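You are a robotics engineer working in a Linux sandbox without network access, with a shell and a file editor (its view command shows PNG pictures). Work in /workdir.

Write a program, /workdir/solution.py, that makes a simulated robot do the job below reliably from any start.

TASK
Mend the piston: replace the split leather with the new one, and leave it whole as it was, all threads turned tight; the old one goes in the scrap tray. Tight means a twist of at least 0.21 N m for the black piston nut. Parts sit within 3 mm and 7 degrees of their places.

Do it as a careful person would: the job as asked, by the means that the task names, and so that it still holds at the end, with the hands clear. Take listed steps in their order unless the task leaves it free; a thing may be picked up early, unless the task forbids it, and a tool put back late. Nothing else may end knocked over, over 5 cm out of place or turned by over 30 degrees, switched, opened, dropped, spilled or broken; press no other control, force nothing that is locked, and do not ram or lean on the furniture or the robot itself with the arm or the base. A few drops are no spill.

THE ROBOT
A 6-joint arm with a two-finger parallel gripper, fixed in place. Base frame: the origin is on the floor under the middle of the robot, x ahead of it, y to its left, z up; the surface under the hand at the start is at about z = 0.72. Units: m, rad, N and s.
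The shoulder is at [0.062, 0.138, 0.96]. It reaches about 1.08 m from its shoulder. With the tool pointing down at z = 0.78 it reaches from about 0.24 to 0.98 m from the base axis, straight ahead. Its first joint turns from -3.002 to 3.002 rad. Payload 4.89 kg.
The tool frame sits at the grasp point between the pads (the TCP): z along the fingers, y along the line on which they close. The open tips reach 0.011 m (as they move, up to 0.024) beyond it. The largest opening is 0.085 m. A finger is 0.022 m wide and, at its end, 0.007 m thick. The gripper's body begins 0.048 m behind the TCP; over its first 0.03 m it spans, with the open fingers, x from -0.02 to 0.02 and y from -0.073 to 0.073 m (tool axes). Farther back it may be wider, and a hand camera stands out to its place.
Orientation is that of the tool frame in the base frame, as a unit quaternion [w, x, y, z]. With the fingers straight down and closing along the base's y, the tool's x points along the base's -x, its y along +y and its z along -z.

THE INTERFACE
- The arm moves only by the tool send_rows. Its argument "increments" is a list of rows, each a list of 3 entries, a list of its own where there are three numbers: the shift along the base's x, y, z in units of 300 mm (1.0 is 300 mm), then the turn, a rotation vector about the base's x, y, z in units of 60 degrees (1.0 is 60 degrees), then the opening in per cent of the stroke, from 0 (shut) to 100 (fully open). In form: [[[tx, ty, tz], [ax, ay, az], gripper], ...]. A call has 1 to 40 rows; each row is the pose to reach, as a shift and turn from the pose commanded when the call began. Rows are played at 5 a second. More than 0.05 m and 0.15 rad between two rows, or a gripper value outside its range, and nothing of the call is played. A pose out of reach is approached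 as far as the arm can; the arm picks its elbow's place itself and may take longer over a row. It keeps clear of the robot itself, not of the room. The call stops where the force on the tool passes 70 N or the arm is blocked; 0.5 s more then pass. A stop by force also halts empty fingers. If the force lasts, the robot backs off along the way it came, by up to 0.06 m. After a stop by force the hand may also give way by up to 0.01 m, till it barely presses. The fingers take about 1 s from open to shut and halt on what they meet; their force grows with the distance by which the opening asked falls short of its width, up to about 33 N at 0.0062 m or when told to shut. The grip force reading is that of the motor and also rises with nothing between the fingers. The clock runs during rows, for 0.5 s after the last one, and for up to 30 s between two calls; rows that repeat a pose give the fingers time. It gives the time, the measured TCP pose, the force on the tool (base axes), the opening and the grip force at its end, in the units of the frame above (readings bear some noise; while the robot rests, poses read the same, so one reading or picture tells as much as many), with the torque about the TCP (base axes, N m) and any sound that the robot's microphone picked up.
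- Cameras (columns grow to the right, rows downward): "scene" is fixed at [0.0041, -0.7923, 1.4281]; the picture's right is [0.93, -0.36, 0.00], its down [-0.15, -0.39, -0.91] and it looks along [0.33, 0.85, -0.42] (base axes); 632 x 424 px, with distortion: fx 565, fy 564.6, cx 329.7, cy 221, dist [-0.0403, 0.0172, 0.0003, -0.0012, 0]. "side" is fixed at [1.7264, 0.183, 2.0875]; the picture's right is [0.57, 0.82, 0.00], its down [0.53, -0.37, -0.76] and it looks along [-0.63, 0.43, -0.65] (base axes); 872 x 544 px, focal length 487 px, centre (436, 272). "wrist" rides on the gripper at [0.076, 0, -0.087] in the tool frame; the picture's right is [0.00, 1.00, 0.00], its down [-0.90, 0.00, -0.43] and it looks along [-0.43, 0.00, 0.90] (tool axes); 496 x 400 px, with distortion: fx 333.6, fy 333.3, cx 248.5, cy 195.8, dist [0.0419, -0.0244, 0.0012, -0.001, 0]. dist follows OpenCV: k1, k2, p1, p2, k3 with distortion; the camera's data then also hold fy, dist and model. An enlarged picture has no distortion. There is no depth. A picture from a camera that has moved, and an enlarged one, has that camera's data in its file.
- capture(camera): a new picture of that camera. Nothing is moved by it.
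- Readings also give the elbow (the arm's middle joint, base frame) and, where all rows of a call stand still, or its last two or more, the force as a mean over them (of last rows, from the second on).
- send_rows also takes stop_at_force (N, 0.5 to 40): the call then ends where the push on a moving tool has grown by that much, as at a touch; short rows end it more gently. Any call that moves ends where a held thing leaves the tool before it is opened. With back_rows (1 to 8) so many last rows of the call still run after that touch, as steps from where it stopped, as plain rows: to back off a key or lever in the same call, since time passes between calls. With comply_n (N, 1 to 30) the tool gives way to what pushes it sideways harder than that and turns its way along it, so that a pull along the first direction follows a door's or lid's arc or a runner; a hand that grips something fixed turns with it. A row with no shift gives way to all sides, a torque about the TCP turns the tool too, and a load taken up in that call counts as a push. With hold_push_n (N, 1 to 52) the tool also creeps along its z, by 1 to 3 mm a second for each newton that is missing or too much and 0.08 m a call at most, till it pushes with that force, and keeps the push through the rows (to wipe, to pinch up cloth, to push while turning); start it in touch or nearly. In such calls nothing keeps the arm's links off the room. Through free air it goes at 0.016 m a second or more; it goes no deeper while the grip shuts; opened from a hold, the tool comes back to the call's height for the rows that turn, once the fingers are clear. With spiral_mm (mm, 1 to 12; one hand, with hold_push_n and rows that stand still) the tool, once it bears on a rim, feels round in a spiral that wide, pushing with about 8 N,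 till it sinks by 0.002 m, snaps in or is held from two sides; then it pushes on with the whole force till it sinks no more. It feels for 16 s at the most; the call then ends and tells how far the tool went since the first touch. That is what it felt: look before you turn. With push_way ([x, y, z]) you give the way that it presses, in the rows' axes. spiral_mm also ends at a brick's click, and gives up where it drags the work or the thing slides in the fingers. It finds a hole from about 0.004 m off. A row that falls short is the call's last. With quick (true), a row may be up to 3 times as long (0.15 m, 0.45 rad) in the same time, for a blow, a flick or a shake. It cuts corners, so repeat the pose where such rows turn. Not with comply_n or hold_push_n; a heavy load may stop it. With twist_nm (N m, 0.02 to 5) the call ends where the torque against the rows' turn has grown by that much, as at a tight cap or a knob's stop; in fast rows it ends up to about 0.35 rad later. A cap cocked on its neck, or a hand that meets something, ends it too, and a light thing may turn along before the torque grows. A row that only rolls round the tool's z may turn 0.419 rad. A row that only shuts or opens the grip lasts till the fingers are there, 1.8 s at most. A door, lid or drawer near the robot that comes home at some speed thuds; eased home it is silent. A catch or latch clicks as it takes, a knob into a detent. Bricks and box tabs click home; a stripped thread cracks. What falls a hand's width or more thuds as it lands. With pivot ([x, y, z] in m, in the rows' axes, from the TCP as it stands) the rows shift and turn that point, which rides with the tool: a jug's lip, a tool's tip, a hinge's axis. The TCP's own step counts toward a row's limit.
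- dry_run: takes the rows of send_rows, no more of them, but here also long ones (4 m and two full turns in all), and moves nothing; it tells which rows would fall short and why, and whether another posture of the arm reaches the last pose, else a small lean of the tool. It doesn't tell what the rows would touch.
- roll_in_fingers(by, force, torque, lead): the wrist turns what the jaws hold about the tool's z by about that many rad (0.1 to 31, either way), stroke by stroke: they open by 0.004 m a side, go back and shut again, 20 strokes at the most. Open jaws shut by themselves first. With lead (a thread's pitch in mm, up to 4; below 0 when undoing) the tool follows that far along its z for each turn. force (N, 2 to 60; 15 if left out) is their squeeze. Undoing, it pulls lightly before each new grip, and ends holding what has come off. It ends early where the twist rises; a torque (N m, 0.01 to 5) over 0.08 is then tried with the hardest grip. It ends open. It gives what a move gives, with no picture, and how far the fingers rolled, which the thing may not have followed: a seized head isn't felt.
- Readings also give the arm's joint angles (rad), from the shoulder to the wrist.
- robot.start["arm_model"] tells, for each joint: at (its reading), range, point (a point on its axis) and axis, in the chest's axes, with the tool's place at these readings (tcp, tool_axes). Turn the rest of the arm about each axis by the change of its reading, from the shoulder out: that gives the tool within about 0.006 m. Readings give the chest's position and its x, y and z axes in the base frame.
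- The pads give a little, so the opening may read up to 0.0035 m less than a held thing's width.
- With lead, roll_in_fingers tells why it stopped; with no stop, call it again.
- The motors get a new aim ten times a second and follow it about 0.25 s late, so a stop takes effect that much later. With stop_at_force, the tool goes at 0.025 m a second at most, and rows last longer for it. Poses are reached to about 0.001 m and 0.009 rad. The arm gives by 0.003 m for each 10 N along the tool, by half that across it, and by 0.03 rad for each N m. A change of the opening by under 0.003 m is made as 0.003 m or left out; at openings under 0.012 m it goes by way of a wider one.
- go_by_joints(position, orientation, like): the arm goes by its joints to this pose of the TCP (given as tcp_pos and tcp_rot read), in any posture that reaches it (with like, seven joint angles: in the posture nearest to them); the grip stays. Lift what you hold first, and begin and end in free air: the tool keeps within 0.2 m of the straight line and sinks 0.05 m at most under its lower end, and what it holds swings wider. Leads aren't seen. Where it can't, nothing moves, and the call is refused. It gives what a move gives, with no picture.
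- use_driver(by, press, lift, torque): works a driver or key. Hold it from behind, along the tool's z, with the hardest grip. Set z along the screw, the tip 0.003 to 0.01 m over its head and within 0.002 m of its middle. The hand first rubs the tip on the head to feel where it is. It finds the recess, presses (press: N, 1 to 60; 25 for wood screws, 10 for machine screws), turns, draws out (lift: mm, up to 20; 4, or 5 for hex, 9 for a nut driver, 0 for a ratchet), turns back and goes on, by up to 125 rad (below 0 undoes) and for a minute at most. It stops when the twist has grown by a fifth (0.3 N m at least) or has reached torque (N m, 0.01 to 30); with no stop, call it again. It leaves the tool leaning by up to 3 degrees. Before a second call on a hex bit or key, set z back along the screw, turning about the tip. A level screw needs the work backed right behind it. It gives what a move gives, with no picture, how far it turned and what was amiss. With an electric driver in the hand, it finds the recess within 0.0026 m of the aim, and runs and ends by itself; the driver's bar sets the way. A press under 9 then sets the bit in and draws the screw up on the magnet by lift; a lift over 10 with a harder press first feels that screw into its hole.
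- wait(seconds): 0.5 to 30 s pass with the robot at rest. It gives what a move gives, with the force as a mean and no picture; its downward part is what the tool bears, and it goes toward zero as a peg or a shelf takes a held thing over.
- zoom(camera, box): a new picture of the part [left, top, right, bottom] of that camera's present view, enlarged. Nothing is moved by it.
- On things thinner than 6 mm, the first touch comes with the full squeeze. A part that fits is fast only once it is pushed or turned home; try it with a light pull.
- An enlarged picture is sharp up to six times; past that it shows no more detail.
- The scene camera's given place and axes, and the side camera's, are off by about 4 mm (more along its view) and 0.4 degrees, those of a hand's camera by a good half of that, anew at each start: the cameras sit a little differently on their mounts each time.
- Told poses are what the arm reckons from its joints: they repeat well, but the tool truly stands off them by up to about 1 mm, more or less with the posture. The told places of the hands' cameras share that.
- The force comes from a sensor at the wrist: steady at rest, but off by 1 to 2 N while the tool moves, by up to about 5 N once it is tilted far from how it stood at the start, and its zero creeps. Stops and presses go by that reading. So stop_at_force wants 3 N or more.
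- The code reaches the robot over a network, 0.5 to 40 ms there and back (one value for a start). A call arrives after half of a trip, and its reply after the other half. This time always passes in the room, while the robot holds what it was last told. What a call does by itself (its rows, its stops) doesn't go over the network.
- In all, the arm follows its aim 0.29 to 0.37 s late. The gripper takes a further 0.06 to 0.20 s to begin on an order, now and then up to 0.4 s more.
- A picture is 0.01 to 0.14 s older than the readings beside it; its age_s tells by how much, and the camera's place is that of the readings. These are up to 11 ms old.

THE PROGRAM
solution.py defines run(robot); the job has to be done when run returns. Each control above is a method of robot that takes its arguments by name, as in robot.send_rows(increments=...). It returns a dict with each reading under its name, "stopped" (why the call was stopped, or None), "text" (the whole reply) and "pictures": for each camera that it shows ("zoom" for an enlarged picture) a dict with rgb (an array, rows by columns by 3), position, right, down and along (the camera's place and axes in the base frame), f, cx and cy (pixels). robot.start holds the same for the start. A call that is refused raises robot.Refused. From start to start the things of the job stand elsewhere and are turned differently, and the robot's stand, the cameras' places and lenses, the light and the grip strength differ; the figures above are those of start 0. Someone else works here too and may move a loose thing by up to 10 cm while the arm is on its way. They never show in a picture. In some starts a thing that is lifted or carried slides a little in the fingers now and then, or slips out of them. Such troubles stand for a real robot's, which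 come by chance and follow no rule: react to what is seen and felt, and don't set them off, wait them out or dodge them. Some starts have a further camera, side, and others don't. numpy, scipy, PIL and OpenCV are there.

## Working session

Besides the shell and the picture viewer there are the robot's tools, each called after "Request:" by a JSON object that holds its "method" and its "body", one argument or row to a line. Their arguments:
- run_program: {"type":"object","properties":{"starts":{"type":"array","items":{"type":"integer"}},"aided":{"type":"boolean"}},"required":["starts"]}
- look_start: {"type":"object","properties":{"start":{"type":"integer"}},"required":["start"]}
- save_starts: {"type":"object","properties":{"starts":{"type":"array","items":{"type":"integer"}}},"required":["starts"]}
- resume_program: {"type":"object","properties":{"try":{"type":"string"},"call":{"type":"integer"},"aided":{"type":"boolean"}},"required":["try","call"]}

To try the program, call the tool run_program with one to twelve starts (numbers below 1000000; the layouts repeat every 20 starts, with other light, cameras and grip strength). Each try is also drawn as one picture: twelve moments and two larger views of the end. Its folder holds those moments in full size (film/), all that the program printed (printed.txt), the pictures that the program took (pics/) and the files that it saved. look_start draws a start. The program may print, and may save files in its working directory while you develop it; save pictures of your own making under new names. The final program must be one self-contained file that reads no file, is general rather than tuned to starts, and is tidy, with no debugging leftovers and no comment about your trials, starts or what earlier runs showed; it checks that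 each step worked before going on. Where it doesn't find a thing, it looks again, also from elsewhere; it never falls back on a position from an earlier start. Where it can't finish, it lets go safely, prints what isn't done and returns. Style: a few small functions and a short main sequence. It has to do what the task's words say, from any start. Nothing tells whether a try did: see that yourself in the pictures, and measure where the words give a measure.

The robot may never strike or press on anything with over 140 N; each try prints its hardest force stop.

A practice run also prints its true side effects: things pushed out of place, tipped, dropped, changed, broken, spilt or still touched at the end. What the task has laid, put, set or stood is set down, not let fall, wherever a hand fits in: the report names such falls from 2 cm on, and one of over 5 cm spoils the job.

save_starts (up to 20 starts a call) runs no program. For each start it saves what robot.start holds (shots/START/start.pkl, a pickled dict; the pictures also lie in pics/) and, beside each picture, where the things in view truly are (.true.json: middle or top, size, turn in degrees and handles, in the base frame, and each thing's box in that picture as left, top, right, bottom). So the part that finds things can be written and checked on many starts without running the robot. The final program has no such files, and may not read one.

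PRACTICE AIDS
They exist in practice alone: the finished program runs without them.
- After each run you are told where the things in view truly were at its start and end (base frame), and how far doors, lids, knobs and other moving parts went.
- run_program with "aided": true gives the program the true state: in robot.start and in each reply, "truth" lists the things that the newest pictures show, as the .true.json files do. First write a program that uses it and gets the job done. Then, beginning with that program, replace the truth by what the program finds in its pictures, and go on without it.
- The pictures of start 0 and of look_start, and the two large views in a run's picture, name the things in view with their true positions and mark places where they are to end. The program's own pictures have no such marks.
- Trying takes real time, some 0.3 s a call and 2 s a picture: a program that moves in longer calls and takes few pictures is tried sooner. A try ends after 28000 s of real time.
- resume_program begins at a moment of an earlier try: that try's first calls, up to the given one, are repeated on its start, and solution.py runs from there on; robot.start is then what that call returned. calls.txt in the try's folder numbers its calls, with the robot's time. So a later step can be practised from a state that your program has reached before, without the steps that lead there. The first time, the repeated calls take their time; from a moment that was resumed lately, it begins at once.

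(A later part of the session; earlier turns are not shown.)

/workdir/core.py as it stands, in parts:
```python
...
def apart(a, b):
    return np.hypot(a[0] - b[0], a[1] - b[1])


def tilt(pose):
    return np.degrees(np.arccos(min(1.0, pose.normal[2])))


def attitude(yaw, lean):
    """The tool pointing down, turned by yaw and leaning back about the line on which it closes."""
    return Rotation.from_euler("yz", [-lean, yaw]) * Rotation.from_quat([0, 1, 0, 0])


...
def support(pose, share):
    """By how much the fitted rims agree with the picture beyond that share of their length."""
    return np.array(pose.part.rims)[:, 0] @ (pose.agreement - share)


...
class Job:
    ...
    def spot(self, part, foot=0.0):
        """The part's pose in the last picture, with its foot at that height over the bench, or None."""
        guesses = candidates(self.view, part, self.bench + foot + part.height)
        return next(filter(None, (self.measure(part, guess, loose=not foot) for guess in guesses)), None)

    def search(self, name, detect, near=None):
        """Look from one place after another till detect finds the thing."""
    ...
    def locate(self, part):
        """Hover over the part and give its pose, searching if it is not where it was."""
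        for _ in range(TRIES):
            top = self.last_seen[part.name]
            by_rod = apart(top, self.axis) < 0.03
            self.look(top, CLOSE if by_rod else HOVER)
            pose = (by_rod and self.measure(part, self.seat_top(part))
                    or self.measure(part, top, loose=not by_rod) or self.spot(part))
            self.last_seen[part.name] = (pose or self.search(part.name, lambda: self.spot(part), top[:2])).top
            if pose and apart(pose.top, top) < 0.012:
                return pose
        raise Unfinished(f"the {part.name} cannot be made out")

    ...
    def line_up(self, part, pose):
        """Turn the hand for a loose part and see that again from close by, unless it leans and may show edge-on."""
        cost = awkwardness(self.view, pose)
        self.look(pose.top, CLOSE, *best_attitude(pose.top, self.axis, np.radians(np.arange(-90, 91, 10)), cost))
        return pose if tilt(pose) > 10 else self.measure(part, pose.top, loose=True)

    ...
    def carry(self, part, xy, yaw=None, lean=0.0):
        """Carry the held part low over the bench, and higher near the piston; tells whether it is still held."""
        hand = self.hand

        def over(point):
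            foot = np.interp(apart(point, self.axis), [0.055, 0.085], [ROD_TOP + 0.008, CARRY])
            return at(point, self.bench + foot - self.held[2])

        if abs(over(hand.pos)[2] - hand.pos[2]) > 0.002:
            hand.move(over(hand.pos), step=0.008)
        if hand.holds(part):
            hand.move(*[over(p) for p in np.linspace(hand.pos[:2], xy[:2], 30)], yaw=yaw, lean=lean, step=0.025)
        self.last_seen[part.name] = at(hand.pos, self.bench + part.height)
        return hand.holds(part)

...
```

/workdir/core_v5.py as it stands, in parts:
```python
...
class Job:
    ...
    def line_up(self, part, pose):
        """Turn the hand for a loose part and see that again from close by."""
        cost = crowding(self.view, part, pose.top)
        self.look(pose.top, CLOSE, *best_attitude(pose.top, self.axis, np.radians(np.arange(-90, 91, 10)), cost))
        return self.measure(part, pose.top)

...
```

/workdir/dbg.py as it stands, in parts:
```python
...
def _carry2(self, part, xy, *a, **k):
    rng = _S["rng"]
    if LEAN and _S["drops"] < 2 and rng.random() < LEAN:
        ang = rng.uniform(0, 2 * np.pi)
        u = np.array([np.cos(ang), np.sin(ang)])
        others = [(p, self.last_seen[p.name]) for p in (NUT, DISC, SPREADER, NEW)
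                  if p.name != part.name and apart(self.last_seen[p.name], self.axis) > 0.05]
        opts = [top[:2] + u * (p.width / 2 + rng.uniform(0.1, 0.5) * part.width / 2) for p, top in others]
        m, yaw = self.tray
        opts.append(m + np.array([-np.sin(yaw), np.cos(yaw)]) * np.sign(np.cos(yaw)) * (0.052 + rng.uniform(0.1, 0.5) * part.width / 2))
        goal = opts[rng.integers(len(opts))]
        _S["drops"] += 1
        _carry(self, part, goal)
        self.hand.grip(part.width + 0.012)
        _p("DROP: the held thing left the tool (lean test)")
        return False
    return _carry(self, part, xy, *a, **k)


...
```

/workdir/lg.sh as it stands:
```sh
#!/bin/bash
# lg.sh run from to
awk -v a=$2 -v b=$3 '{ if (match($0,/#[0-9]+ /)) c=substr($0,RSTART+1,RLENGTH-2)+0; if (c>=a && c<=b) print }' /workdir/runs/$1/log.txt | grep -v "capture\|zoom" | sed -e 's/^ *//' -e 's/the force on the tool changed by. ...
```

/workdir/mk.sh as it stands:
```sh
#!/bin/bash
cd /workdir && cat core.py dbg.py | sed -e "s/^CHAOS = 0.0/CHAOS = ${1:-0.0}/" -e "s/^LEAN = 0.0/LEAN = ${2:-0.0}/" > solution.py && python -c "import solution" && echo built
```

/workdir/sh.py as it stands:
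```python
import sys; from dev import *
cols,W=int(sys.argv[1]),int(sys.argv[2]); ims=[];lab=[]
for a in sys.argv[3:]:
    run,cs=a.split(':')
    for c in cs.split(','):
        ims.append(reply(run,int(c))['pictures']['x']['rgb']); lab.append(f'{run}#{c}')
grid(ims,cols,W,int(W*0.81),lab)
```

```bash
cd /workdir && python dig.py 031 14 | cut -c1-220
```

```text
== 031_start0 holds nnsvp OK | END t 783.5 calls 314 cpu 6.8
    #147 <slide_down False bring new leather mount seate
    #176 slip_on spreader 0.018:  the held thing left the tool (lean test)
    #176 <slip_on False bring spreader mount seated
    #181 locate spreader d=[ 2. 10. -1.] agree=0.43 sq=0.000 err(mm)=[ -0.6 -40.1  -1.5] truetilt=180 [0.4 0.4 0.5]
== 031_start1 holds nsvp OK | END t 836.3 calls 317 cpu 6.5
    #93 set_down spreader: : the held thing left the tool (lean test)
    #98 locate spreader d=[ 9. -3. -1.] agree=0.29 sq=-0.000 err(mm)=[ 26.4 -47.1  -0.1] truetilt=180 [0.3 0.3 0.3]
    #113 set_down spreader(flipped):  the held thing left the tool (lean test)
    #275 locate piston nut d=[-8.  2. -2.] agree=0.26 sq=-0.000 err(mm)=[  5.5 -29.2  -0.9] truetilt=0 [0.3 0.3]
== 031_start2 holds nsvp OK | END t 768.6 calls 316 cpu 6.5
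    #104 set_down spreader: send_rows10  t=318 p=[0.871, 0.2316, 0.7872] yaw=-0.00  op=0.034 gf=29.8 the forearm leant on something, up to 8 N
    #105 set_down spreader: send_rows4  t=320 p=[0.8705, 0.2316, 0.7868] yaw=-0.00  op=0.0464 gf=0.1 mean force: [-1.13, 0.4, -0.74] / the forearm leant on something, up to 8 N
    #105 set_down spreader:  the held thing left the tool (lean test)
    #106 let_go spreader: send_rows4  t=321 p=[0.8706, 0.2315, 0.7869] yaw=-0.00  op=0.0464 gf=0.0 mean force: [-1.15, 0.46, -0.48] / the forearm leant on something, up to 5 N
    #129 locate spreader d=[ 5. -7. -0.] agree=0.85 sq=-0.000 err(mm)=[ 0.3 -0.   0.3] truetilt=0 [0.9 1.  0.8]
    #159 locate new leather d=[-3. -1. -0.] agree=0.21 sq=0.000 err(mm)=[ 22.6 -45.2  -0.4] truetilt=0 [0.2 0.2 0.2]
    #171 <slip_on False bring new leather mount seate
== 031_start3 holds  Not finished: the spreader is nowhere to be seen. | END t 421.1 calls 182 cpu 27.0
    #93 set_down spreader: : the held thing left the tool (lean test)
    #98 locate spreader d=[-6. -1. -4.] agree=0.34 sq=-0.000 err(mm)=[-23.4 -56.4  -4. ] truetilt=180 [0.4 0.4 0.3]
    #113 set_down spreader(flipped):  the held thing left the tool (lean test)
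    #127 locate spreader d=[-6. -1. -5.] agree=0.33 sq=0.000 err(mm)=[ 10.5 -11.5 -13.5] truetilt=111 [0.3 0.5 0.3]
== 031_start4 holds nsvp OK | END t 721.2 calls 285 cpu 5.6
    #76 set_down valve disc: : the held thing left the tool (lean test)
    #91 set_down valve disc: : the held thing left the tool (lean test)
== 031_start5 holds nsvp OK | END t 796.4 calls 313 cpu 7.1
    #58 set_down piston nut: : the held thing left the tool (lean test)
    #66 locate piston nut d=[11.  3. -5.] agree=0.39 sq=0.000 err(mm)=[34.7 31.3 -4.5] truetilt=180 [0.4 0.4]
    #81 set_down piston nut(flipped): : the held thing left the tool (lean test)
== 031_start6 holds nsvp OK | END t 807.8 calls 320 cpu 7.3
    #55 set_down piston nut: send_rows15  t=270 p=[0.6542, 0.0737, 0.7791] yaw=2.96  op=0.0304 gf=34.6 out of reach, approached as far as the arm can: row 12 (row 12: joint 6 at its end (1 is at the shoulder); short by 0
    #57 set_down piston nut: : the held thing left the tool (lean test)
    #65 locate piston nut d=[-5.  7.  3.] agree=0.41 sq=-0.000 err(mm)=[ -8.7 -35.3   4.1] truetilt=180 [0.4 0.4]
    #229 <pick False bring valve disc mount seated
    #234 locate valve disc d=[ 7. -9.  1.] agree=0.43 sq=0.000 err(mm)=[ 5.  51.6  1.7] truetilt=0 [0.4 0.4]
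    #275 slip_on piston nut 0.05699999:  the held thing left the tool (lean test)
    #275 <slip_on False bring piston nut mount <lambd
    #294 HOLD piston nut 0.016592 d=[-0.3 -0.2  0.7] n=[ 1.7 -0. ] agree=0.88 sq=0.017 err(mm)=[-0.4 -0.3  2. ] truetilt=0 [0.8 1. ]
== 031_start7 holds  Not finished: the split leather is nowhere to be seen. | END t 427.4 calls 200 cpu 41.5
    #116 scrap split leather:  the held thing left the tool (lean test)
    #121 locate split leather d=[ 7.  0. -2.] agree=0.33 sq=-0.000 err(mm)=[  2.5   0.6 -14.1] truetilt=35 [0.3 0.3 0.3]
```

```bash
cd /workdir && ./lg.sh 031_start6 44 66 330 | grep -v fit; grep -h -A1 "roll_in_fingers.*by': -16" runs/031*/log.txt runs/018*/log.txt | grep -o "yaw=[-0-9.]*.*op=[0-9.]*" | awk '{print $1,$NF}' | sort | uniq -c | head -50; ./lg.sh 031_start7 116 135 190 | grep -v "^#"; python sh.py 3 420 031_start7:120,121 031_start3:126,127
```

```text
#44 roll_in_fingers0 {'by': -16, 'force': 30, 'lead': np.float64(-1.5)} t=123 p=[0.7298, 0.3195, 0.7983] yaw=2.98 lean=[-0.002 -0.006] F=[-0.5, 0.0, 0.3] Mz=0.0 op=0.0467 gf=0.1  / fingers rolled: -12.409 / strokes: 6
#45 wait0 {'seconds': 0.5} t=124 p=[0.7298, 0.3195, 0.7983] yaw=2.98 lean=[-0.002 -0.006] F=[-0.3, -0.2, 0.7] Mz=-0.01 op=0.0467 gf=0.1 
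#46 r12  t=127 p=[0.7298, 0.3197, 0.7984] yaw=1.49 lean=[-0.004  0.002] F=[-0.7, 0.2, 0.2] Mz=-0.02 op=0.0467 gf=0.1 
#47 r12  t=130 p=[0.7312, 0.3203, 0.7987] yaw=0.00 lean=[0.    0.002] F=[-0.8, 0.4, 1.0] Mz=-0.01 op=0.0467 gf=0.2 
#48 roll_in_fingers0 {'by': -16, 'force': 30, 'lead': np.float64(-1.5)} t=203 p=[0.7304, 0.3196, 0.8032] yaw=2.97 lean=[ 0.007 -0.009] F=[0.1, 0.3, 0.1] Mz=0.01 op=0.0452 gf=0.0  / fingers rolled: -15.533 / strokes: 6
#49 wait0 {'seconds': 0.5} t=204 p=[0.7304, 0.3196, 0.8032] yaw=2.97 lean=[ 0.007 -0.009] F=[0.0, 0.2, 0.0] Mz=0.01 op=0.0452 gf=0.0 
#50 r12  t=207 p=[0.7305, 0.3196, 0.8034] yaw=1.48 lean=[-0.    -0.003] F=[-0.3, -0.2, 0.1] Mz=0.02 op=0.0456 gf=0.1 
#51 r12  t=210 p=[0.7305, 0.3197, 0.8034] yaw=-0.00 lean=[0. 0.] F=[0.1, 0.1, 0.5] Mz=0.03 op=0.0456 gf=0.1 
#52 roll_in_fingers0 {'by': -16, 'force': 30, 'lead': np.float64(-1.5)} t=265 p=[0.7306, 0.32, 0.8116] yaw=2.97 lean=[-0.001  0.008] F=[-0.2, 0.2, 0.5] Mz=-0.01 op=0.0304 gf=34.6 fingers rolled: -12.392 / strokes: 5 / stopped: it has come off its thread and is still held
#53 wait0 {'seconds': 0.5} t=266 p=[0.7306, 0.32, 0.8115] yaw=2.97 lean=[-0.001  0.008] F=[0.0, 0.5, 0.1] Mz=-0.02 op=0.0304 gf=34.7 
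<pick True
>park piston nut 
>set_down piston nut [0.6111 0.3193 0.7207] 
#54 r2  t=267 p=[0.7306, 0.3201, 0.816] yaw=2.97 lean=[-0.001  0.008] F=[0.3, 0.3, 0.1] Mz=-0.01 op=0.0304 gf=35.3 
#55 r15  t=270 p=[0.6542, 0.0737, 0.7791] yaw=2.96 lean=[-0.004  0.002] F=[-0.6, 0.5, 0.6] Mz=0.0 op=0.0304 gf=34.6 out of reach, approached as far as the arm can: row 12 (row 12: joint 6 at its end (1 is at the shoulder); short by 0.027 m and 0.017 rad)
#56 wait0 {'seconds': 0.5} t=271 p=[0.6543, 0.0739, 0.779] yaw=2.96 lean=[-0.004  0.002] F=[-0.6, 0.7, 0.5] Mz=0.01 op=0.0304 gf=34.7 
#57 r4  t=273 p=[0.6543, 0.0739, 0.779] yaw=2.96 lean=[-0.004  0.002] F=[-0.5, 0.5, 0.7] Mz=0.0 op=0.0431 gf=0.1 
DROP: the held thing left the tool (lean test)
>let_go piston nut 
#58 r4  t=275 p=[0.6543, 0.0739, 0.779] yaw=2.96 lean=[-0.004  0.002] F=[-0.6, 0.6, 0.7] Mz=0.01 op=0.0431 gf=0.0 
#59 r4  t=276 p=[0.6543, 0.0737, 0.8311] yaw=2.96 lean=[-0.004  0.002] F=[0.2, 0.4, 0.8] Mz=0.01 op=0.0431 gf=0.1 
<set_down True
>locate piston nut 
#60 r3  t=278 p=[0.6544, 0.0739, 0.8803] yaw=2.96 lean=[-0.002  0.002] F=[-0.3, 0.2, -0.2] Mz=-0.01 op=0.0431 gf=0.0 
#61 r12  t=281 p=[0.6544, 0.0738, 0.8801] yaw=1.48 lean=[-0.001 -0.001] F=[-1.3, 0.1, 0.4] Mz=0.02 op=0.0431 gf=0.1 
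#62 r12  t=284 p=[0.6543, 0.0738, 0.8801] yaw=-0.00 lean=[ 0.002 -0.   ] F=[-0.3, 0.6, 0.3] Mz=0.0 op=0.0431 gf=0.0 
#63 r3  t=285 p=[0.6546, 0.0734, 0.8305] yaw=-0.00 lean=[-0.002  0.   ] F=[-0.2, 0.3, 0.4] Mz=0.02 op=0.0847 gf=0.0 
      2 yaw=2.78 op=0.0309
      2 yaw=2.78 op=0.0451
      4 yaw=2.78 op=0.0452
      2 yaw=2.78 op=0.0467
      2 yaw=2.79 op=0.0299
      4 yaw=2.79 op=0.0304
      2 yaw=2.79 op=0.0305
      2 yaw=2.79 op=0.0451
      4 yaw=2.79 op=0.0452
      4 yaw=2.79 op=0.0456
      2 yaw=2.79 op=0.0469
      2 yaw=2.80 op=0.0304
      2 yaw=2.80 op=0.0308
      2 yaw=2.80 op=0.0455
      4 yaw=2.80 op=0.0456
      2 yaw=2.81 op=0.0456
      2 yaw=2.96 op=0.03
      2 yaw=2.96 op=0.0303
      6 yaw=2.96 op=0.0304
      4 yaw=2.96 op=0.0307
      2 yaw=2.96 op=0.0308
      4 yaw=2.96 op=0.0451
      8 yaw=2.96 op=0.0452
      4 yaw=2.96 op=0.0455
      4 yaw=2.96 op=0.0456
      2 yaw=2.96 op=0.046
      2 yaw=2.96 op=0.0461
      2 yaw=2.96 op=0.0467
      2 yaw=2.97 op=0.0304
      2 yaw=2.97 op=0.0305
      2 yaw=2.97 op=0.0307
      4 yaw=2.97 op=0.0308
      2 yaw=2.97 op=0.0451
      4 yaw=2.97 op=0.0452
      2 yaw=2.97 op=0.0455
      6 yaw=2.97 op=0.0456
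      2 yaw=2.97 op=0.0461
      2 yaw=2.97 op=0.0467
      2 yaw=2.97 op=0.0468
      2 yaw=2.97 op=0.0469
      2 yaw=2.98 op=0.0467
      2 yaw=2.98 op=0.0468
DROP: the held thing left the tool (lean test)
>let_go split leather 
>locate split leather 
fit split leather guess=[0.5843 0.2866 0.7324] top=[0.5915 0.2866 0.7309] n=[-0.4 -0.3] agree=0.33 sq=-0.000 err(mm)=[  2.5   0.6 -14.1] truetilt=35 [0.3 0.3 0.3]
fit split leather guess=[0.5886 0.2874 0.7324] top=[0.5913 0.2874 0.7325] n=[ 0.1 -4.2] agree=0.32 sq=-0.000 err(mm)=[  2.3   1.8 -12.5] truetilt=35 [0.3 0.3 0.4]
fit split leather guess=[0.7586 0.1254 0.7324] top=[0.7526 0.1253 0.731 ] n=[0.6 0.5] agree=0.32 sq=-0.000 err(mm)=[ 163.5 -160.8  -14. ] truetilt=35 [0.3 0.4 0.2]
fit split leather guess=[0.7586 0.4474 0.7324] top=[0.7491 0.4425 0.7334] n=[ 0.3 -0.3] agree=0.28 sq=-0.000 err(mm)=[160.1 156.6 -11.6] truetilt=35 [0.3 0.2 0.3]
>search split leather <lambda> [0.5843 0.2866] 
fit split leather guess=[0.5888 0.287  0.7324] top=[0.5905 0.2877 0.7353] n=[ 7.6 -4.6] agree=0.32 sq=-0.000 err(mm)=[ 0.7  2.2 -9.7] truetilt=35 [0.3 0.3 0.4]
fit split leather guess=[0.7508 0.483  0.7324] top=[0.7476 0.4827 0.731 ] n=[1.6 0. ] agree=0.22 sq=-0.000 err(mm)=[158.4 196.7 -14. ] truetilt=35 [0.2 0.2 0.2]
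fit split leather guess=[0.7508 0.087  0.7324] top=[0.7481 0.0841 0.7303] n=[-0.1 -1.6] agree=0.22 sq=0.000 err(mm)=[ 159.1 -201.7  -14.7] truetilt=35 [0.2 0.3 0.2]
fit split leather guess=[0.5894 0.2865 0.7324] top=[0.5919 0.2854 0.7439] n=[ 30.1 -12.5] agree=0.94 sq=0.000 err(mm)=[-0.2  0.7 -0.1] truetilt=35 [0.9 0.9 1. ]
<search Pose(split leather [0.5919 0.2854 0.7439] tilt 34.7)
fit split leather guess=[0.5919 0.2854 0.7439] top=[0.5907 0.2867 0.7348] n=[ 4.1 -7.1] agree=0.37 sq=-0.000 err(mm)=[  1.3   1.5 -10.1] truetilt=35 [0.3 0.4 0.4]
```

View /tmp/m.png

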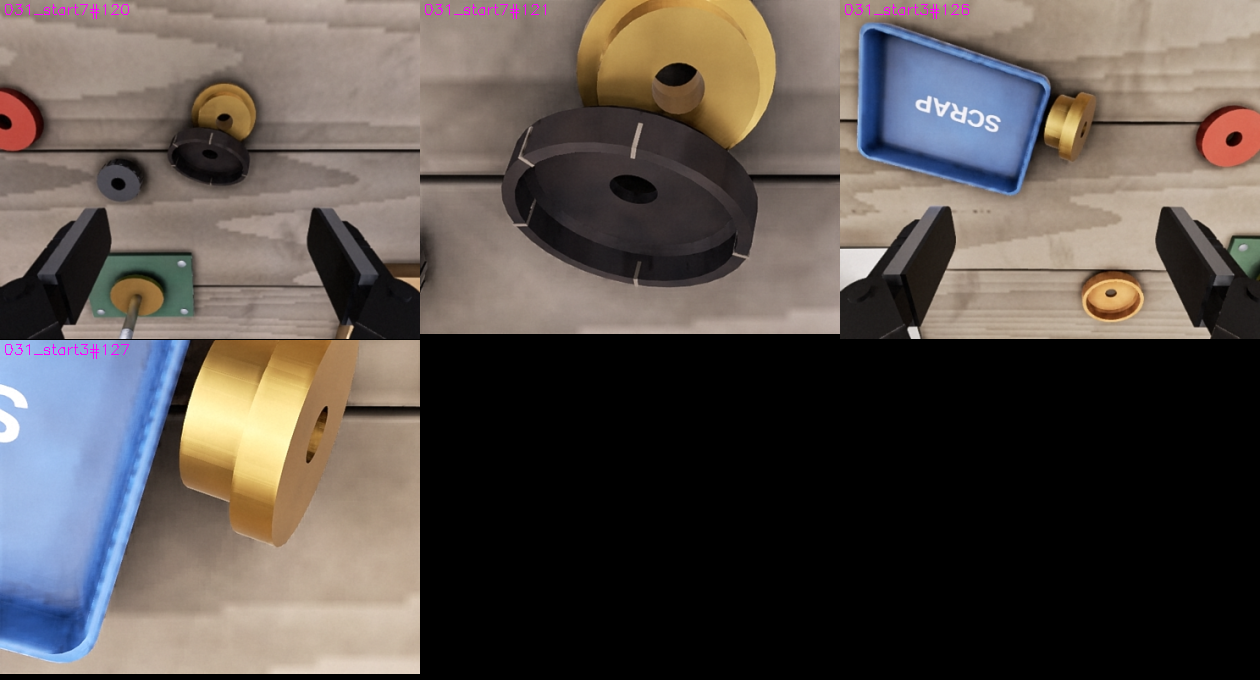

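```bash
cd /workdir && python - <<'E'
s=open('core.py').read()
def rep(a,b):
    global s
    assert s.count(a)==1,(s.count(a),a)
    s=s.replace(a,b)
rep('''            self.last_seen[part.name] = (pose or self.search(part.name, lambda: self.spot(part), top[:2])).top
            if pose and apart(pose.top, top) < 0.012:
                return pose
''','''            centred = pose and apart(pose.top, top) < 0.012
            pose = pose or self.search(part.name, lambda: self.spot(part), top[:2])
            self.last_seen[part.name] = pose.top
            if centred or leaning(pose):
                return pose
''')
rep('''        """Turn the hand for a loose part and see that again from close by, unless it leans and may show edge-on."""''','''        """Turn the hand for a loose part and see that again from close by."""''')
rep("return pose if tilt(pose) > 10 else","return pose if leaning(pose) else")
rep('''def attitude(yaw, lean):''','''def leaning(pose):
    """A leaning part may show edge-on from elsewhere, so one good sight of it has to do."""
    return tilt(pose) > 10 and support(pose, 0.78) > 0


def attitude(yaw, lean):''')
rep('''        if abs(over(hand.pos)[2] - hand.pos[2]) > 0.002:''','''        if yaw is None and hand.yaw > 2.3:  # unscrewing leaves the wrist near its stop
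            yaw = 2.3
        if abs(over(hand.pos)[2] - hand.pos[2]) > 0.002:''')
open('core.py','w').write(s)
d=open('dbg.py').read()
d=d.replace("        goal = opts[rng.integers(len(opts))]\n","        opts = [o for o in opts if o[0] < self.axis[0] - 0.06 or o[1] > self.axis[1] - 0.1]\n        goal = opts[rng.integers(len(opts))] if opts else self.spots[0]\n")
open('dbg.py','w').write(d)
E
./mk.sh 0.0 0.2; ./lg.sh 031_start6 222 240 200 | grep -v "^#.* r[0-9] "
```

```text
built
fit valve disc guess=[0.6225 0.3447 0.7307] top=[0.6226 0.3446 0.7305] n=[0.2 0.1] agree=0.99 sq=0.000 err(mm)=[ 0.6 -0.4  0.5] truetilt=0 [1. 1.]
<locate Pose(valve disc [0.6226 0.3446 0.7307] tilt 0.0)
>pick valve disc Pose(valve disc [0.6226 0.3446 0.7307] tilt 0.0) 
>line_up valve disc Pose(valve disc [0.6226 0.3446 0.7307] tilt 0.0) 
fit valve disc guess=[0.6226 0.3446 0.7307] top=[0.6227 0.3447 0.7303] n=[0.1 0.1] agree=0.99 sq=0.000 err(mm)=[ 0.7 -0.3  0.3] truetilt=0 [1. 1.]
<line_up Pose(valve disc [0.6225 0.3447 0.7307] tilt 0.0)
<pick False
>let_go valve disc 
>locate valve disc 
fit valve disc guess=[0.6226 0.3446 0.7307] top=[0.6301 0.3359 0.7317] n=[1.2 3.4] agree=0.43 sq=0.000 err(mm)=[ 5.  51.6  1.7] truetilt=0 [0.4 0.4]
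fit valve disc guess=[0.6253 0.2827 0.7307] top=[0.6264 0.2832 0.7304] n=[0.2 0.1] agree=1.00 sq=0.000 err(mm)=[ 1.3 -0.8  0.4] truetilt=0 [1. 1.]
fit valve disc guess=[0.6262 0.2833 0.7307] top=[0.6262 0.2831 0.7303] n=[0.2 0. ] agree=1.00 sq=0.000 err(mm)=[ 1.2 -0.9  0.3] truetilt=0 [1. 1.]
<locate Pose(valve disc [0.626  0.2831 0.7307] tilt 0.0)
>pick valve disc Pose(valve disc [0.626  0.2831 0.7307] tilt 0.0) 
>line_up valve disc Pose(valve disc [0.626  0.2831 0.7307] tilt 0.0) 
```

Request:
{"method": "run_program", "body": {
  "starts": [7,8,9,10,11,12,13,14,15,16],
  "aided": true
}}

```text
start 7: the program ran to its end; ended at 717 s after 265 calls; force stops 0; side effects: none; picture: runs/032_start7/film.png
truly, at the start (base frame, m): new leather middle [0.733, 0.052, 0.726], turned -46.0 degrees; brass spreader middle [0.73, 0.22, 0.748], turned -90.0 degrees; red valve disc middle [0.73, 0.22, 0.763], turned -90.0 degrees; black piston nut middle [0.73, 0.22, 0.775], turned -90.0 degrees; split leather middle [0.73, 0.22, 0.741], turned -90.0 degrees; scrap top [0.618, -0.118, 0.724], turned -101.0 degrees; blue dripper middle [0.724, 0.442, 0.743], turned -90.0 degrees; red dripper middle [0.724, 0.488, 0.743], turned -90.0 degrees; blue dripper middle [0.768, 0.442, 0.743], turned -90.0 degrees; green dripper middle [0.768, 0.488, 0.743], turned -90.0 degrees; red dripper middle [0.812, 0.442, 0.743], turned -90.0 degrees; white stopper middle [0.812, 0.488, 0.739], turned -90.0 degrees
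truly, at the end (base frame, m): new leather middle [0.731, 0.22, 0.741], turned -46.0 degrees; brass spreader middle [0.731, 0.22, 0.748], turned -69.0 degrees; red valve disc middle [0.731, 0.22, 0.763], turned -112.0 degrees; black piston nut middle [0.73, 0.22, 0.775], turned -2.0 degrees; split leather middle [0.616, -0.117, 0.73], turned -85.0 degrees; scrap top [0.619, -0.12, 0.724], turned -101.0 degrees; scrap tray middle [0.619, -0.12, 0.731], turned -101.0 degrees; bee house leaflet middle [0.801, -0.33, 0.853], turned 90.0 degrees
The piston is mended and the split leather is in the scrap tray.
END t 717.0 calls 265 cpu 5.9

start 8: the program ran to its end; ended at 713 s after 268 calls; force stops 0; side effects: none; picture: runs/032_start8/film.png
truly, at the start (base frame, m): new leather middle [0.665, 0.235, 0.726], turned -94.0 degrees; brass spreader middle [0.63, 0.32, 0.748], turned -90.0 degrees; red valve disc middle [0.63, 0.32, 0.763], turned -90.0 degrees; black piston nut middle [0.63, 0.32, 0.775], turned -90.0 degrees; split leather middle [0.63, 0.32, 0.741], turned -90.0 degrees; scrap top [0.526, 0.062, 0.724], turned -70.0 degrees; scrap tray middle [0.526, 0.062, 0.731], turned -70.0 degrees; pump piston leaflet middle [0.909, 0.282, 0.853], turned -89.0 degrees
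truly, at the end (base frame, m): new leather middle [0.631, 0.319, 0.741], turned -104.0 degrees; brass spreader middle [0.63, 0.32, 0.748], turned -91.0 degrees; red valve disc middle [0.63, 0.32, 0.763], turned -111.0 degrees; black piston nut middle [0.63, 0.32, 0.775], turned 16.0 degrees; split leather middle [0.526, 0.063, 0.73], turned -68.0 degrees; scrap top [0.526, 0.062, 0.724], turned -70.0 degrees; scrap tray middle [0.526, 0.062, 0.731], turned -70.0 degrees; bee house leaflet middle [0.701, -0.23, 0.853], turned 90.0 degrees
The piston is mended and the split leather is in the scrap tray.
END t 712.8 calls 268 cpu 6.8

start 9: the program ran to its end; ended at 775 s after 302 calls; force stops 0; side effects: none; picture: runs/032_start9/film.png
truly, at the start (base frame, m): new leather middle [0.711, 0.285, 0.726], turned -75.0 degrees; brass spreader middle [0.83, 0.32, 0.748], turned -90.0 degrees; red valve disc middle [0.83, 0.32, 0.763], turned -90.0 degrees; black piston nut middle [0.83, 0.32, 0.775], turned -90.0 degrees; split leather middle [0.83, 0.32, 0.741], turned -90.0 degrees; scrap top [0.678, 0.086, 0.724], turned -73.0 degrees; scrap tray middle [0.678, 0.086, 0.731], turned -73.0 degrees
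truly, at the end (base frame, m): new leather middle [0.83, 0.32, 0.741], turned -75.0 degrees; brass spreader middle [0.829, 0.321, 0.748], turned -113.0 degrees; red valve disc middle [0.829, 0.32, 0.763], turned -99.0 degrees; black piston nut middle [0.83, 0.32, 0.775], turned -17.0 degrees; split leather middle [0.677, 0.086, 0.73], turned 4.0 degrees; scrap top [0.678, 0.085, 0.724], turned -73.0 degrees; scrap tray middle [0.678, 0.085, 0.731], turned -73.0 degrees
The piston is mended and the split leather is in the scrap tray.
END t 775.1 calls 302 cpu 6.1

start 10: the program ran to its end; ended at 875 s after 371 calls; force stops 0; side effects: none; picture: runs/032_start10/film.png
truly, at the start (base frame, m): new leather middle [0.761, 0.097, 0.726], turned -167.0 degrees; brass spreader middle [0.68, 0.37, 0.748], turned -90.0 degrees; red valve disc middle [0.68, 0.37, 0.763], turned -90.0 degrees; black piston nut middle [0.68, 0.37, 0.775], turned -90.0 degrees; split leather middle [0.68, 0.37, 0.741], turned -90.0 degrees; scrap top [0.519, 0.045, 0.724], turned -85.0 degrees
truly, at the end (base frame, m): new leather middle [0.68, 0.37, 0.741], turned -126.0 degrees; brass spreader middle [0.68, 0.37, 0.748], turned -96.0 degrees; red valve disc middle [0.681, 0.37, 0.763], turned -113.0 degrees; black piston nut middle [0.68, 0.37, 0.775], turned 7.0 degrees; split leather middle [0.518, 0.046, 0.73], turned -84.0 degrees; scrap top [0.519, 0.045, 0.724], turned -85.0 degrees; scrap tray middle [0.519, 0.045, 0.731], turned -85.0 degrees; bee house leaflet middle [0.751, -0.18, 0.853], turned 90.0 degrees
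The piston is mended and the split leather is in the scrap tray.
END t 874.9 calls 371 cpu 7.7

start 11: the program ran to its end; ended at 937 s after 392 calls; force stops 0; side effects: none; picture: runs/032_start11/film.png
truly, at the start (base frame, m): new leather middle [0.86, 0.076, 0.726], turned 105.0 degrees; brass spreader middle [0.78, 0.32, 0.748], turned -90.0 degrees; red valve disc middle [0.78, 0.32, 0.763], turned -90.0 degrees; black piston nut middle [0.78, 0.32, 0.775], turned -90.0 degrees; split leather middle [0.78, 0.32, 0.741], turned -90.0 degrees; scrap top [0.581, 0.065, 0.724], turned -75.0 degrees; scrap tray middle [0.581, 0.065, 0.731], turned -75.0 degrees
truly, at the end (base frame, m): new leather middle [0.781, 0.32, 0.741], turned 135.0 degrees; brass spreader middle [0.78, 0.32, 0.748], turned -146.0 degrees; red valve disc middle [0.78, 0.32, 0.763], turned -90.0 degrees; black piston nut middle [0.78, 0.32, 0.775], turned -26.0 degrees; split leather middle [0.58, 0.064, 0.73], turned -74.0 degrees; scrap top [0.581, 0.063, 0.724], turned -75.0 degrees; scrap tray middle [0.581, 0.063, 0.731], turned -75.0 degrees
The piston is mended and the split leather is in the scrap tray.
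END t 937.2 calls 392 cpu 7.0

start 12: the program ran to its end; ended at 748 s after 294 calls; force stops 0; side effects: none; picture: runs/032_start12/film.png
truly, at the start (base frame, m): new leather middle [0.716, 0.404, 0.726], turned 46.0 degrees; brass spreader middle [0.63, 0.37, 0.748], turned -90.0 degrees; red valve disc middle [0.63, 0.37, 0.763], turned -90.0 degrees; black piston nut middle [0.63, 0.37, 0.775], turned -90.0 degrees; split leather middle [0.63, 0.37, 0.741], turned -90.0 degrees; scrap top [0.459, 0.071, 0.724], turned -109.0 degrees; blue dripper middle [0.624, 0.592, 0.743], turned -90.0 degrees; scrap tray middle [0.459, 0.071, 0.731], turned -109.0 degrees; blue dripper middle [0.668, 0.592, 0.743], turned -90.0 degrees; red dripper middle [0.624, 0.638, 0.743], turned -90.0 degrees; red dripper middle [0.712, 0.592, 0.743], turned -90.0 degrees; green dripper middle [0.668, 0.638, 0.743], turned -90.0 degrees; pump piston leaflet middle [0.884, 0.334, 0.853], turned -94.0 degrees; white stopper middle [0.756, 0.592, 0.739], turned -90.0 degrees; white stopper middle [0.712, 0.638, 0.739], turned -90.0 degrees
truly, at the end (base frame, m): new leather middle [0.631, 0.37, 0.741], turned -28.0 degrees; brass spreader middle [0.63, 0.37, 0.748], turned -81.0 degrees; red valve disc middle [0.63, 0.37, 0.763], turned -43.0 degrees; black piston nut middle [0.63, 0.37, 0.775], turned 11.0 degrees; split leather middle [0.459, 0.069, 0.73], turned -108.0 degrees; scrap top [0.459, 0.07, 0.724], turned -109.0 degrees; scrap tray middle [0.459, 0.07, 0.731], turned -109.0 degrees; bee house leaflet middle [0.701, -0.18, 0.853], turned 90.0 degrees
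The piston is mended and the split leather is in the scrap tray.
END t 748.4 calls 294 cpu 7.5

start 13: the program ran to its end; ended at 431 s after 194 calls; force stops 0; side effects: none; picture: runs/032_start13/film.png
truly, at the start (base frame, m): new leather middle [0.592, 0.191, 0.726], turned -23.0 degrees; red valve disc middle [0.73, 0.27, 0.763], turned -90.0 degrees; black piston nut middle [0.73, 0.27, 0.775], turned -90.0 degrees; split leather middle [0.73, 0.27, 0.741], turned -90.0 degrees; scrap top [0.6, -0.109, 0.724], turned -109.0 degrees; scrap tray middle [0.6, -0.109, 0.731], turned -109.0 degrees
truly, at the end (base frame, m): new leather middle [0.592, 0.191, 0.726], turned -23.0 degrees; brass spreader middle [0.551, 0.363, 0.73], turned -90.0 degrees; red valve disc middle [0.538, 0.266, 0.725], turned -90.0 degrees; black piston nut middle [0.611, 0.293, 0.727], turned 5.0 degrees; split leather middle [0.625, -0.045, 0.74], turned -87.0 degrees; scrap top [0.6, -0.109, 0.724], turned -109.0 degrees; blue dripper middle [0.724, 0.492, 0.743], turned -90.0 degrees; red dripper middle [0.724, 0.538, 0.743], turned -90.0 degrees; blue dripper middle [0.768, 0.492, 0.743], turned -90.0 degrees; green dripper middle [0.768, 0.538, 0.743], turned -90.0 degrees; red dripper middle [0.812, 0.492, 0.743], turned -90.0 degrees; white stopper middle [0.812, 0.538, 0.739], turned -90.0 degrees; white stopper middle [0.856, 0.492, 0.739], turned -90.0 degrees; red dripper middle [0.856, 0.538, 0.743], turned -90.0 degrees; pump piston leaflet middle [0.964, 0.232, 0.853], turned -86.0 degrees
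Not finished: the split leather is nowhere to be seen.
END t 431.0 calls 194 cpu 37.7

start 14: the program ran to its end; ended at 854 s after 367 calls; force stops 0; side effects: none; picture: runs/032_start14/film.png
truly, at the start (base frame, m): new leather middle [0.859, 0.158, 0.726], turned -48.0 degrees; brass spreader middle [0.78, 0.32, 0.748], turned -90.0 degrees; red valve disc middle [0.78, 0.32, 0.763], turned -90.0 degrees; black piston nut middle [0.78, 0.32, 0.775], turned -90.0 degrees; split leather middle [0.78, 0.32, 0.741], turned -90.0 degrees; scrap top [0.654, -0.017, 0.724], turned -122.0 degrees; scrap tray middle [0.654, -0.017, 0.731], turned -122.0 degrees; bee house leaflet middle [0.851, -0.23, 0.853], turned 90.0 degrees
truly, at the end (base frame, m): new leather middle [0.78, 0.32, 0.741], turned -76.0 degrees; brass spreader middle [0.78, 0.32, 0.748], turned -114.0 degrees; red valve disc middle [0.78, 0.319, 0.763], turned -101.0 degrees; split leather middle [0.653, -0.017, 0.73], turned -120.0 degrees; scrap top [0.653, -0.017, 0.724], turned -121.0 degrees; scrap tray middle [0.653, -0.017, 0.731], turned -121.0 degrees; bee house leaflet middle [0.851, -0.23, 0.853], turned 90.0 degrees
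The piston is mended and the split leather is in the scrap tray.
END t 854.5 calls 367 cpu 10.2

start 15: the program ran to its end; ended at 870 s after 358 calls; force stops 0; side effects: none; picture: runs/032_start15/film.png
truly, at the start (base frame, m): new leather middle [0.734, 0.162, 0.726], turned -130.0 degrees; brass spreader middle [0.68, 0.37, 0.748], turned -90.0 degrees; red valve disc middle [0.68, 0.37, 0.763], turned -90.0 degrees; black piston nut middle [0.68, 0.37, 0.775], turned -90.0 degrees; split leather middle [0.68, 0.37, 0.741], turned -90.0 degrees; scrap top [0.569, 0.123, 0.724], turned -121.0 degrees; scrap tray middle [0.569, 0.123, 0.731], turned -121.0 degrees
truly, at the end (base frame, m): new leather middle [0.681, 0.37, 0.741], turned -110.0 degrees; brass spreader middle [0.68, 0.37, 0.748], turned -96.0 degrees; red valve disc middle [0.681, 0.37, 0.763], turned -110.0 degrees; black piston nut middle [0.68, 0.37, 0.775], turned 19.0 degrees; split leather middle [0.569, 0.124, 0.73], turned -120.0 degrees; scrap top [0.569, 0.123, 0.724], turned -121.0 degrees; scrap tray middle [0.569, 0.123, 0.731], turned -121.0 degrees; bee house leaflet middle [0.751, -0.18, 0.853], turned 90.0 degrees
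The piston is mended and the split leather is in the scrap tray.
END t 869.6 calls 358 cpu 6.5

start 16: the program ran to its end; ended at 325 s after 114 calls; force stops 0; side effects: none; picture: runs/032_start16/film.png
truly, at the start (base frame, m): new leather middle [0.73, 0.006, 0.726], turned 98.0 degrees; brass spreader middle [0.73, 0.22, 0.748], turned -90.0 degrees; red valve disc middle [0.73, 0.22, 0.763], turned -90.0 degrees; black piston nut middle [0.73, 0.22, 0.775], turned -90.0 degrees; split leather middle [0.73, 0.22, 0.741], turned -90.0 degrees; scrap top [0.548, -0.153, 0.724], turned -117.0 degrees; blue dripper middle [0.724, 0.442, 0.743], turned -90.0 degrees; red dripper middle [0.724, 0.488, 0.743], turned -90.0 degrees; blue dripper middle [0.768, 0.442, 0.743], turned -90.0 degrees
truly, at the end (base frame, m): new leather middle [0.73, 0.006, 0.726], turned 98.0 degrees; brass spreader middle [0.73, 0.22, 0.748], turned -90.0 degrees; red valve disc middle [0.565, -0.092, 0.74], turned -101.0 degrees; black piston nut middle [0.61, 0.219, 0.727], turned -2.0 degrees; split leather middle [0.73, 0.22, 0.741], turned -90.0 degrees; scrap top [0.548, -0.153, 0.724], turned -117.0 degrees; red dripper middle [0.724, 0.488, 0.743], turned -90.0 degrees; green dripper middle [0.768, 0.488, 0.743], turned -90.0 degrees; blue dripper middle [0.724, 0.442, 0.743], turned -90.0 degrees; blue dripper middle [0.768, 0.442, 0.743], turned -90.0 degrees; white stopper middle [0.812, 0.488, 0.739], turned -90.0 degrees; red dripper middle [0.812, 0.442, 0.743], turned -90.0 degrees; red dripper middle [0.856, 0.488, 0.743], turned -90.0 degrees; white stopper middle [0.856, 0.442, 0.739], turned -90.0 degrees
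Not finished: the valve disc is nowhere to be seen.
END t 324.6 calls 114 cpu 4.8
```

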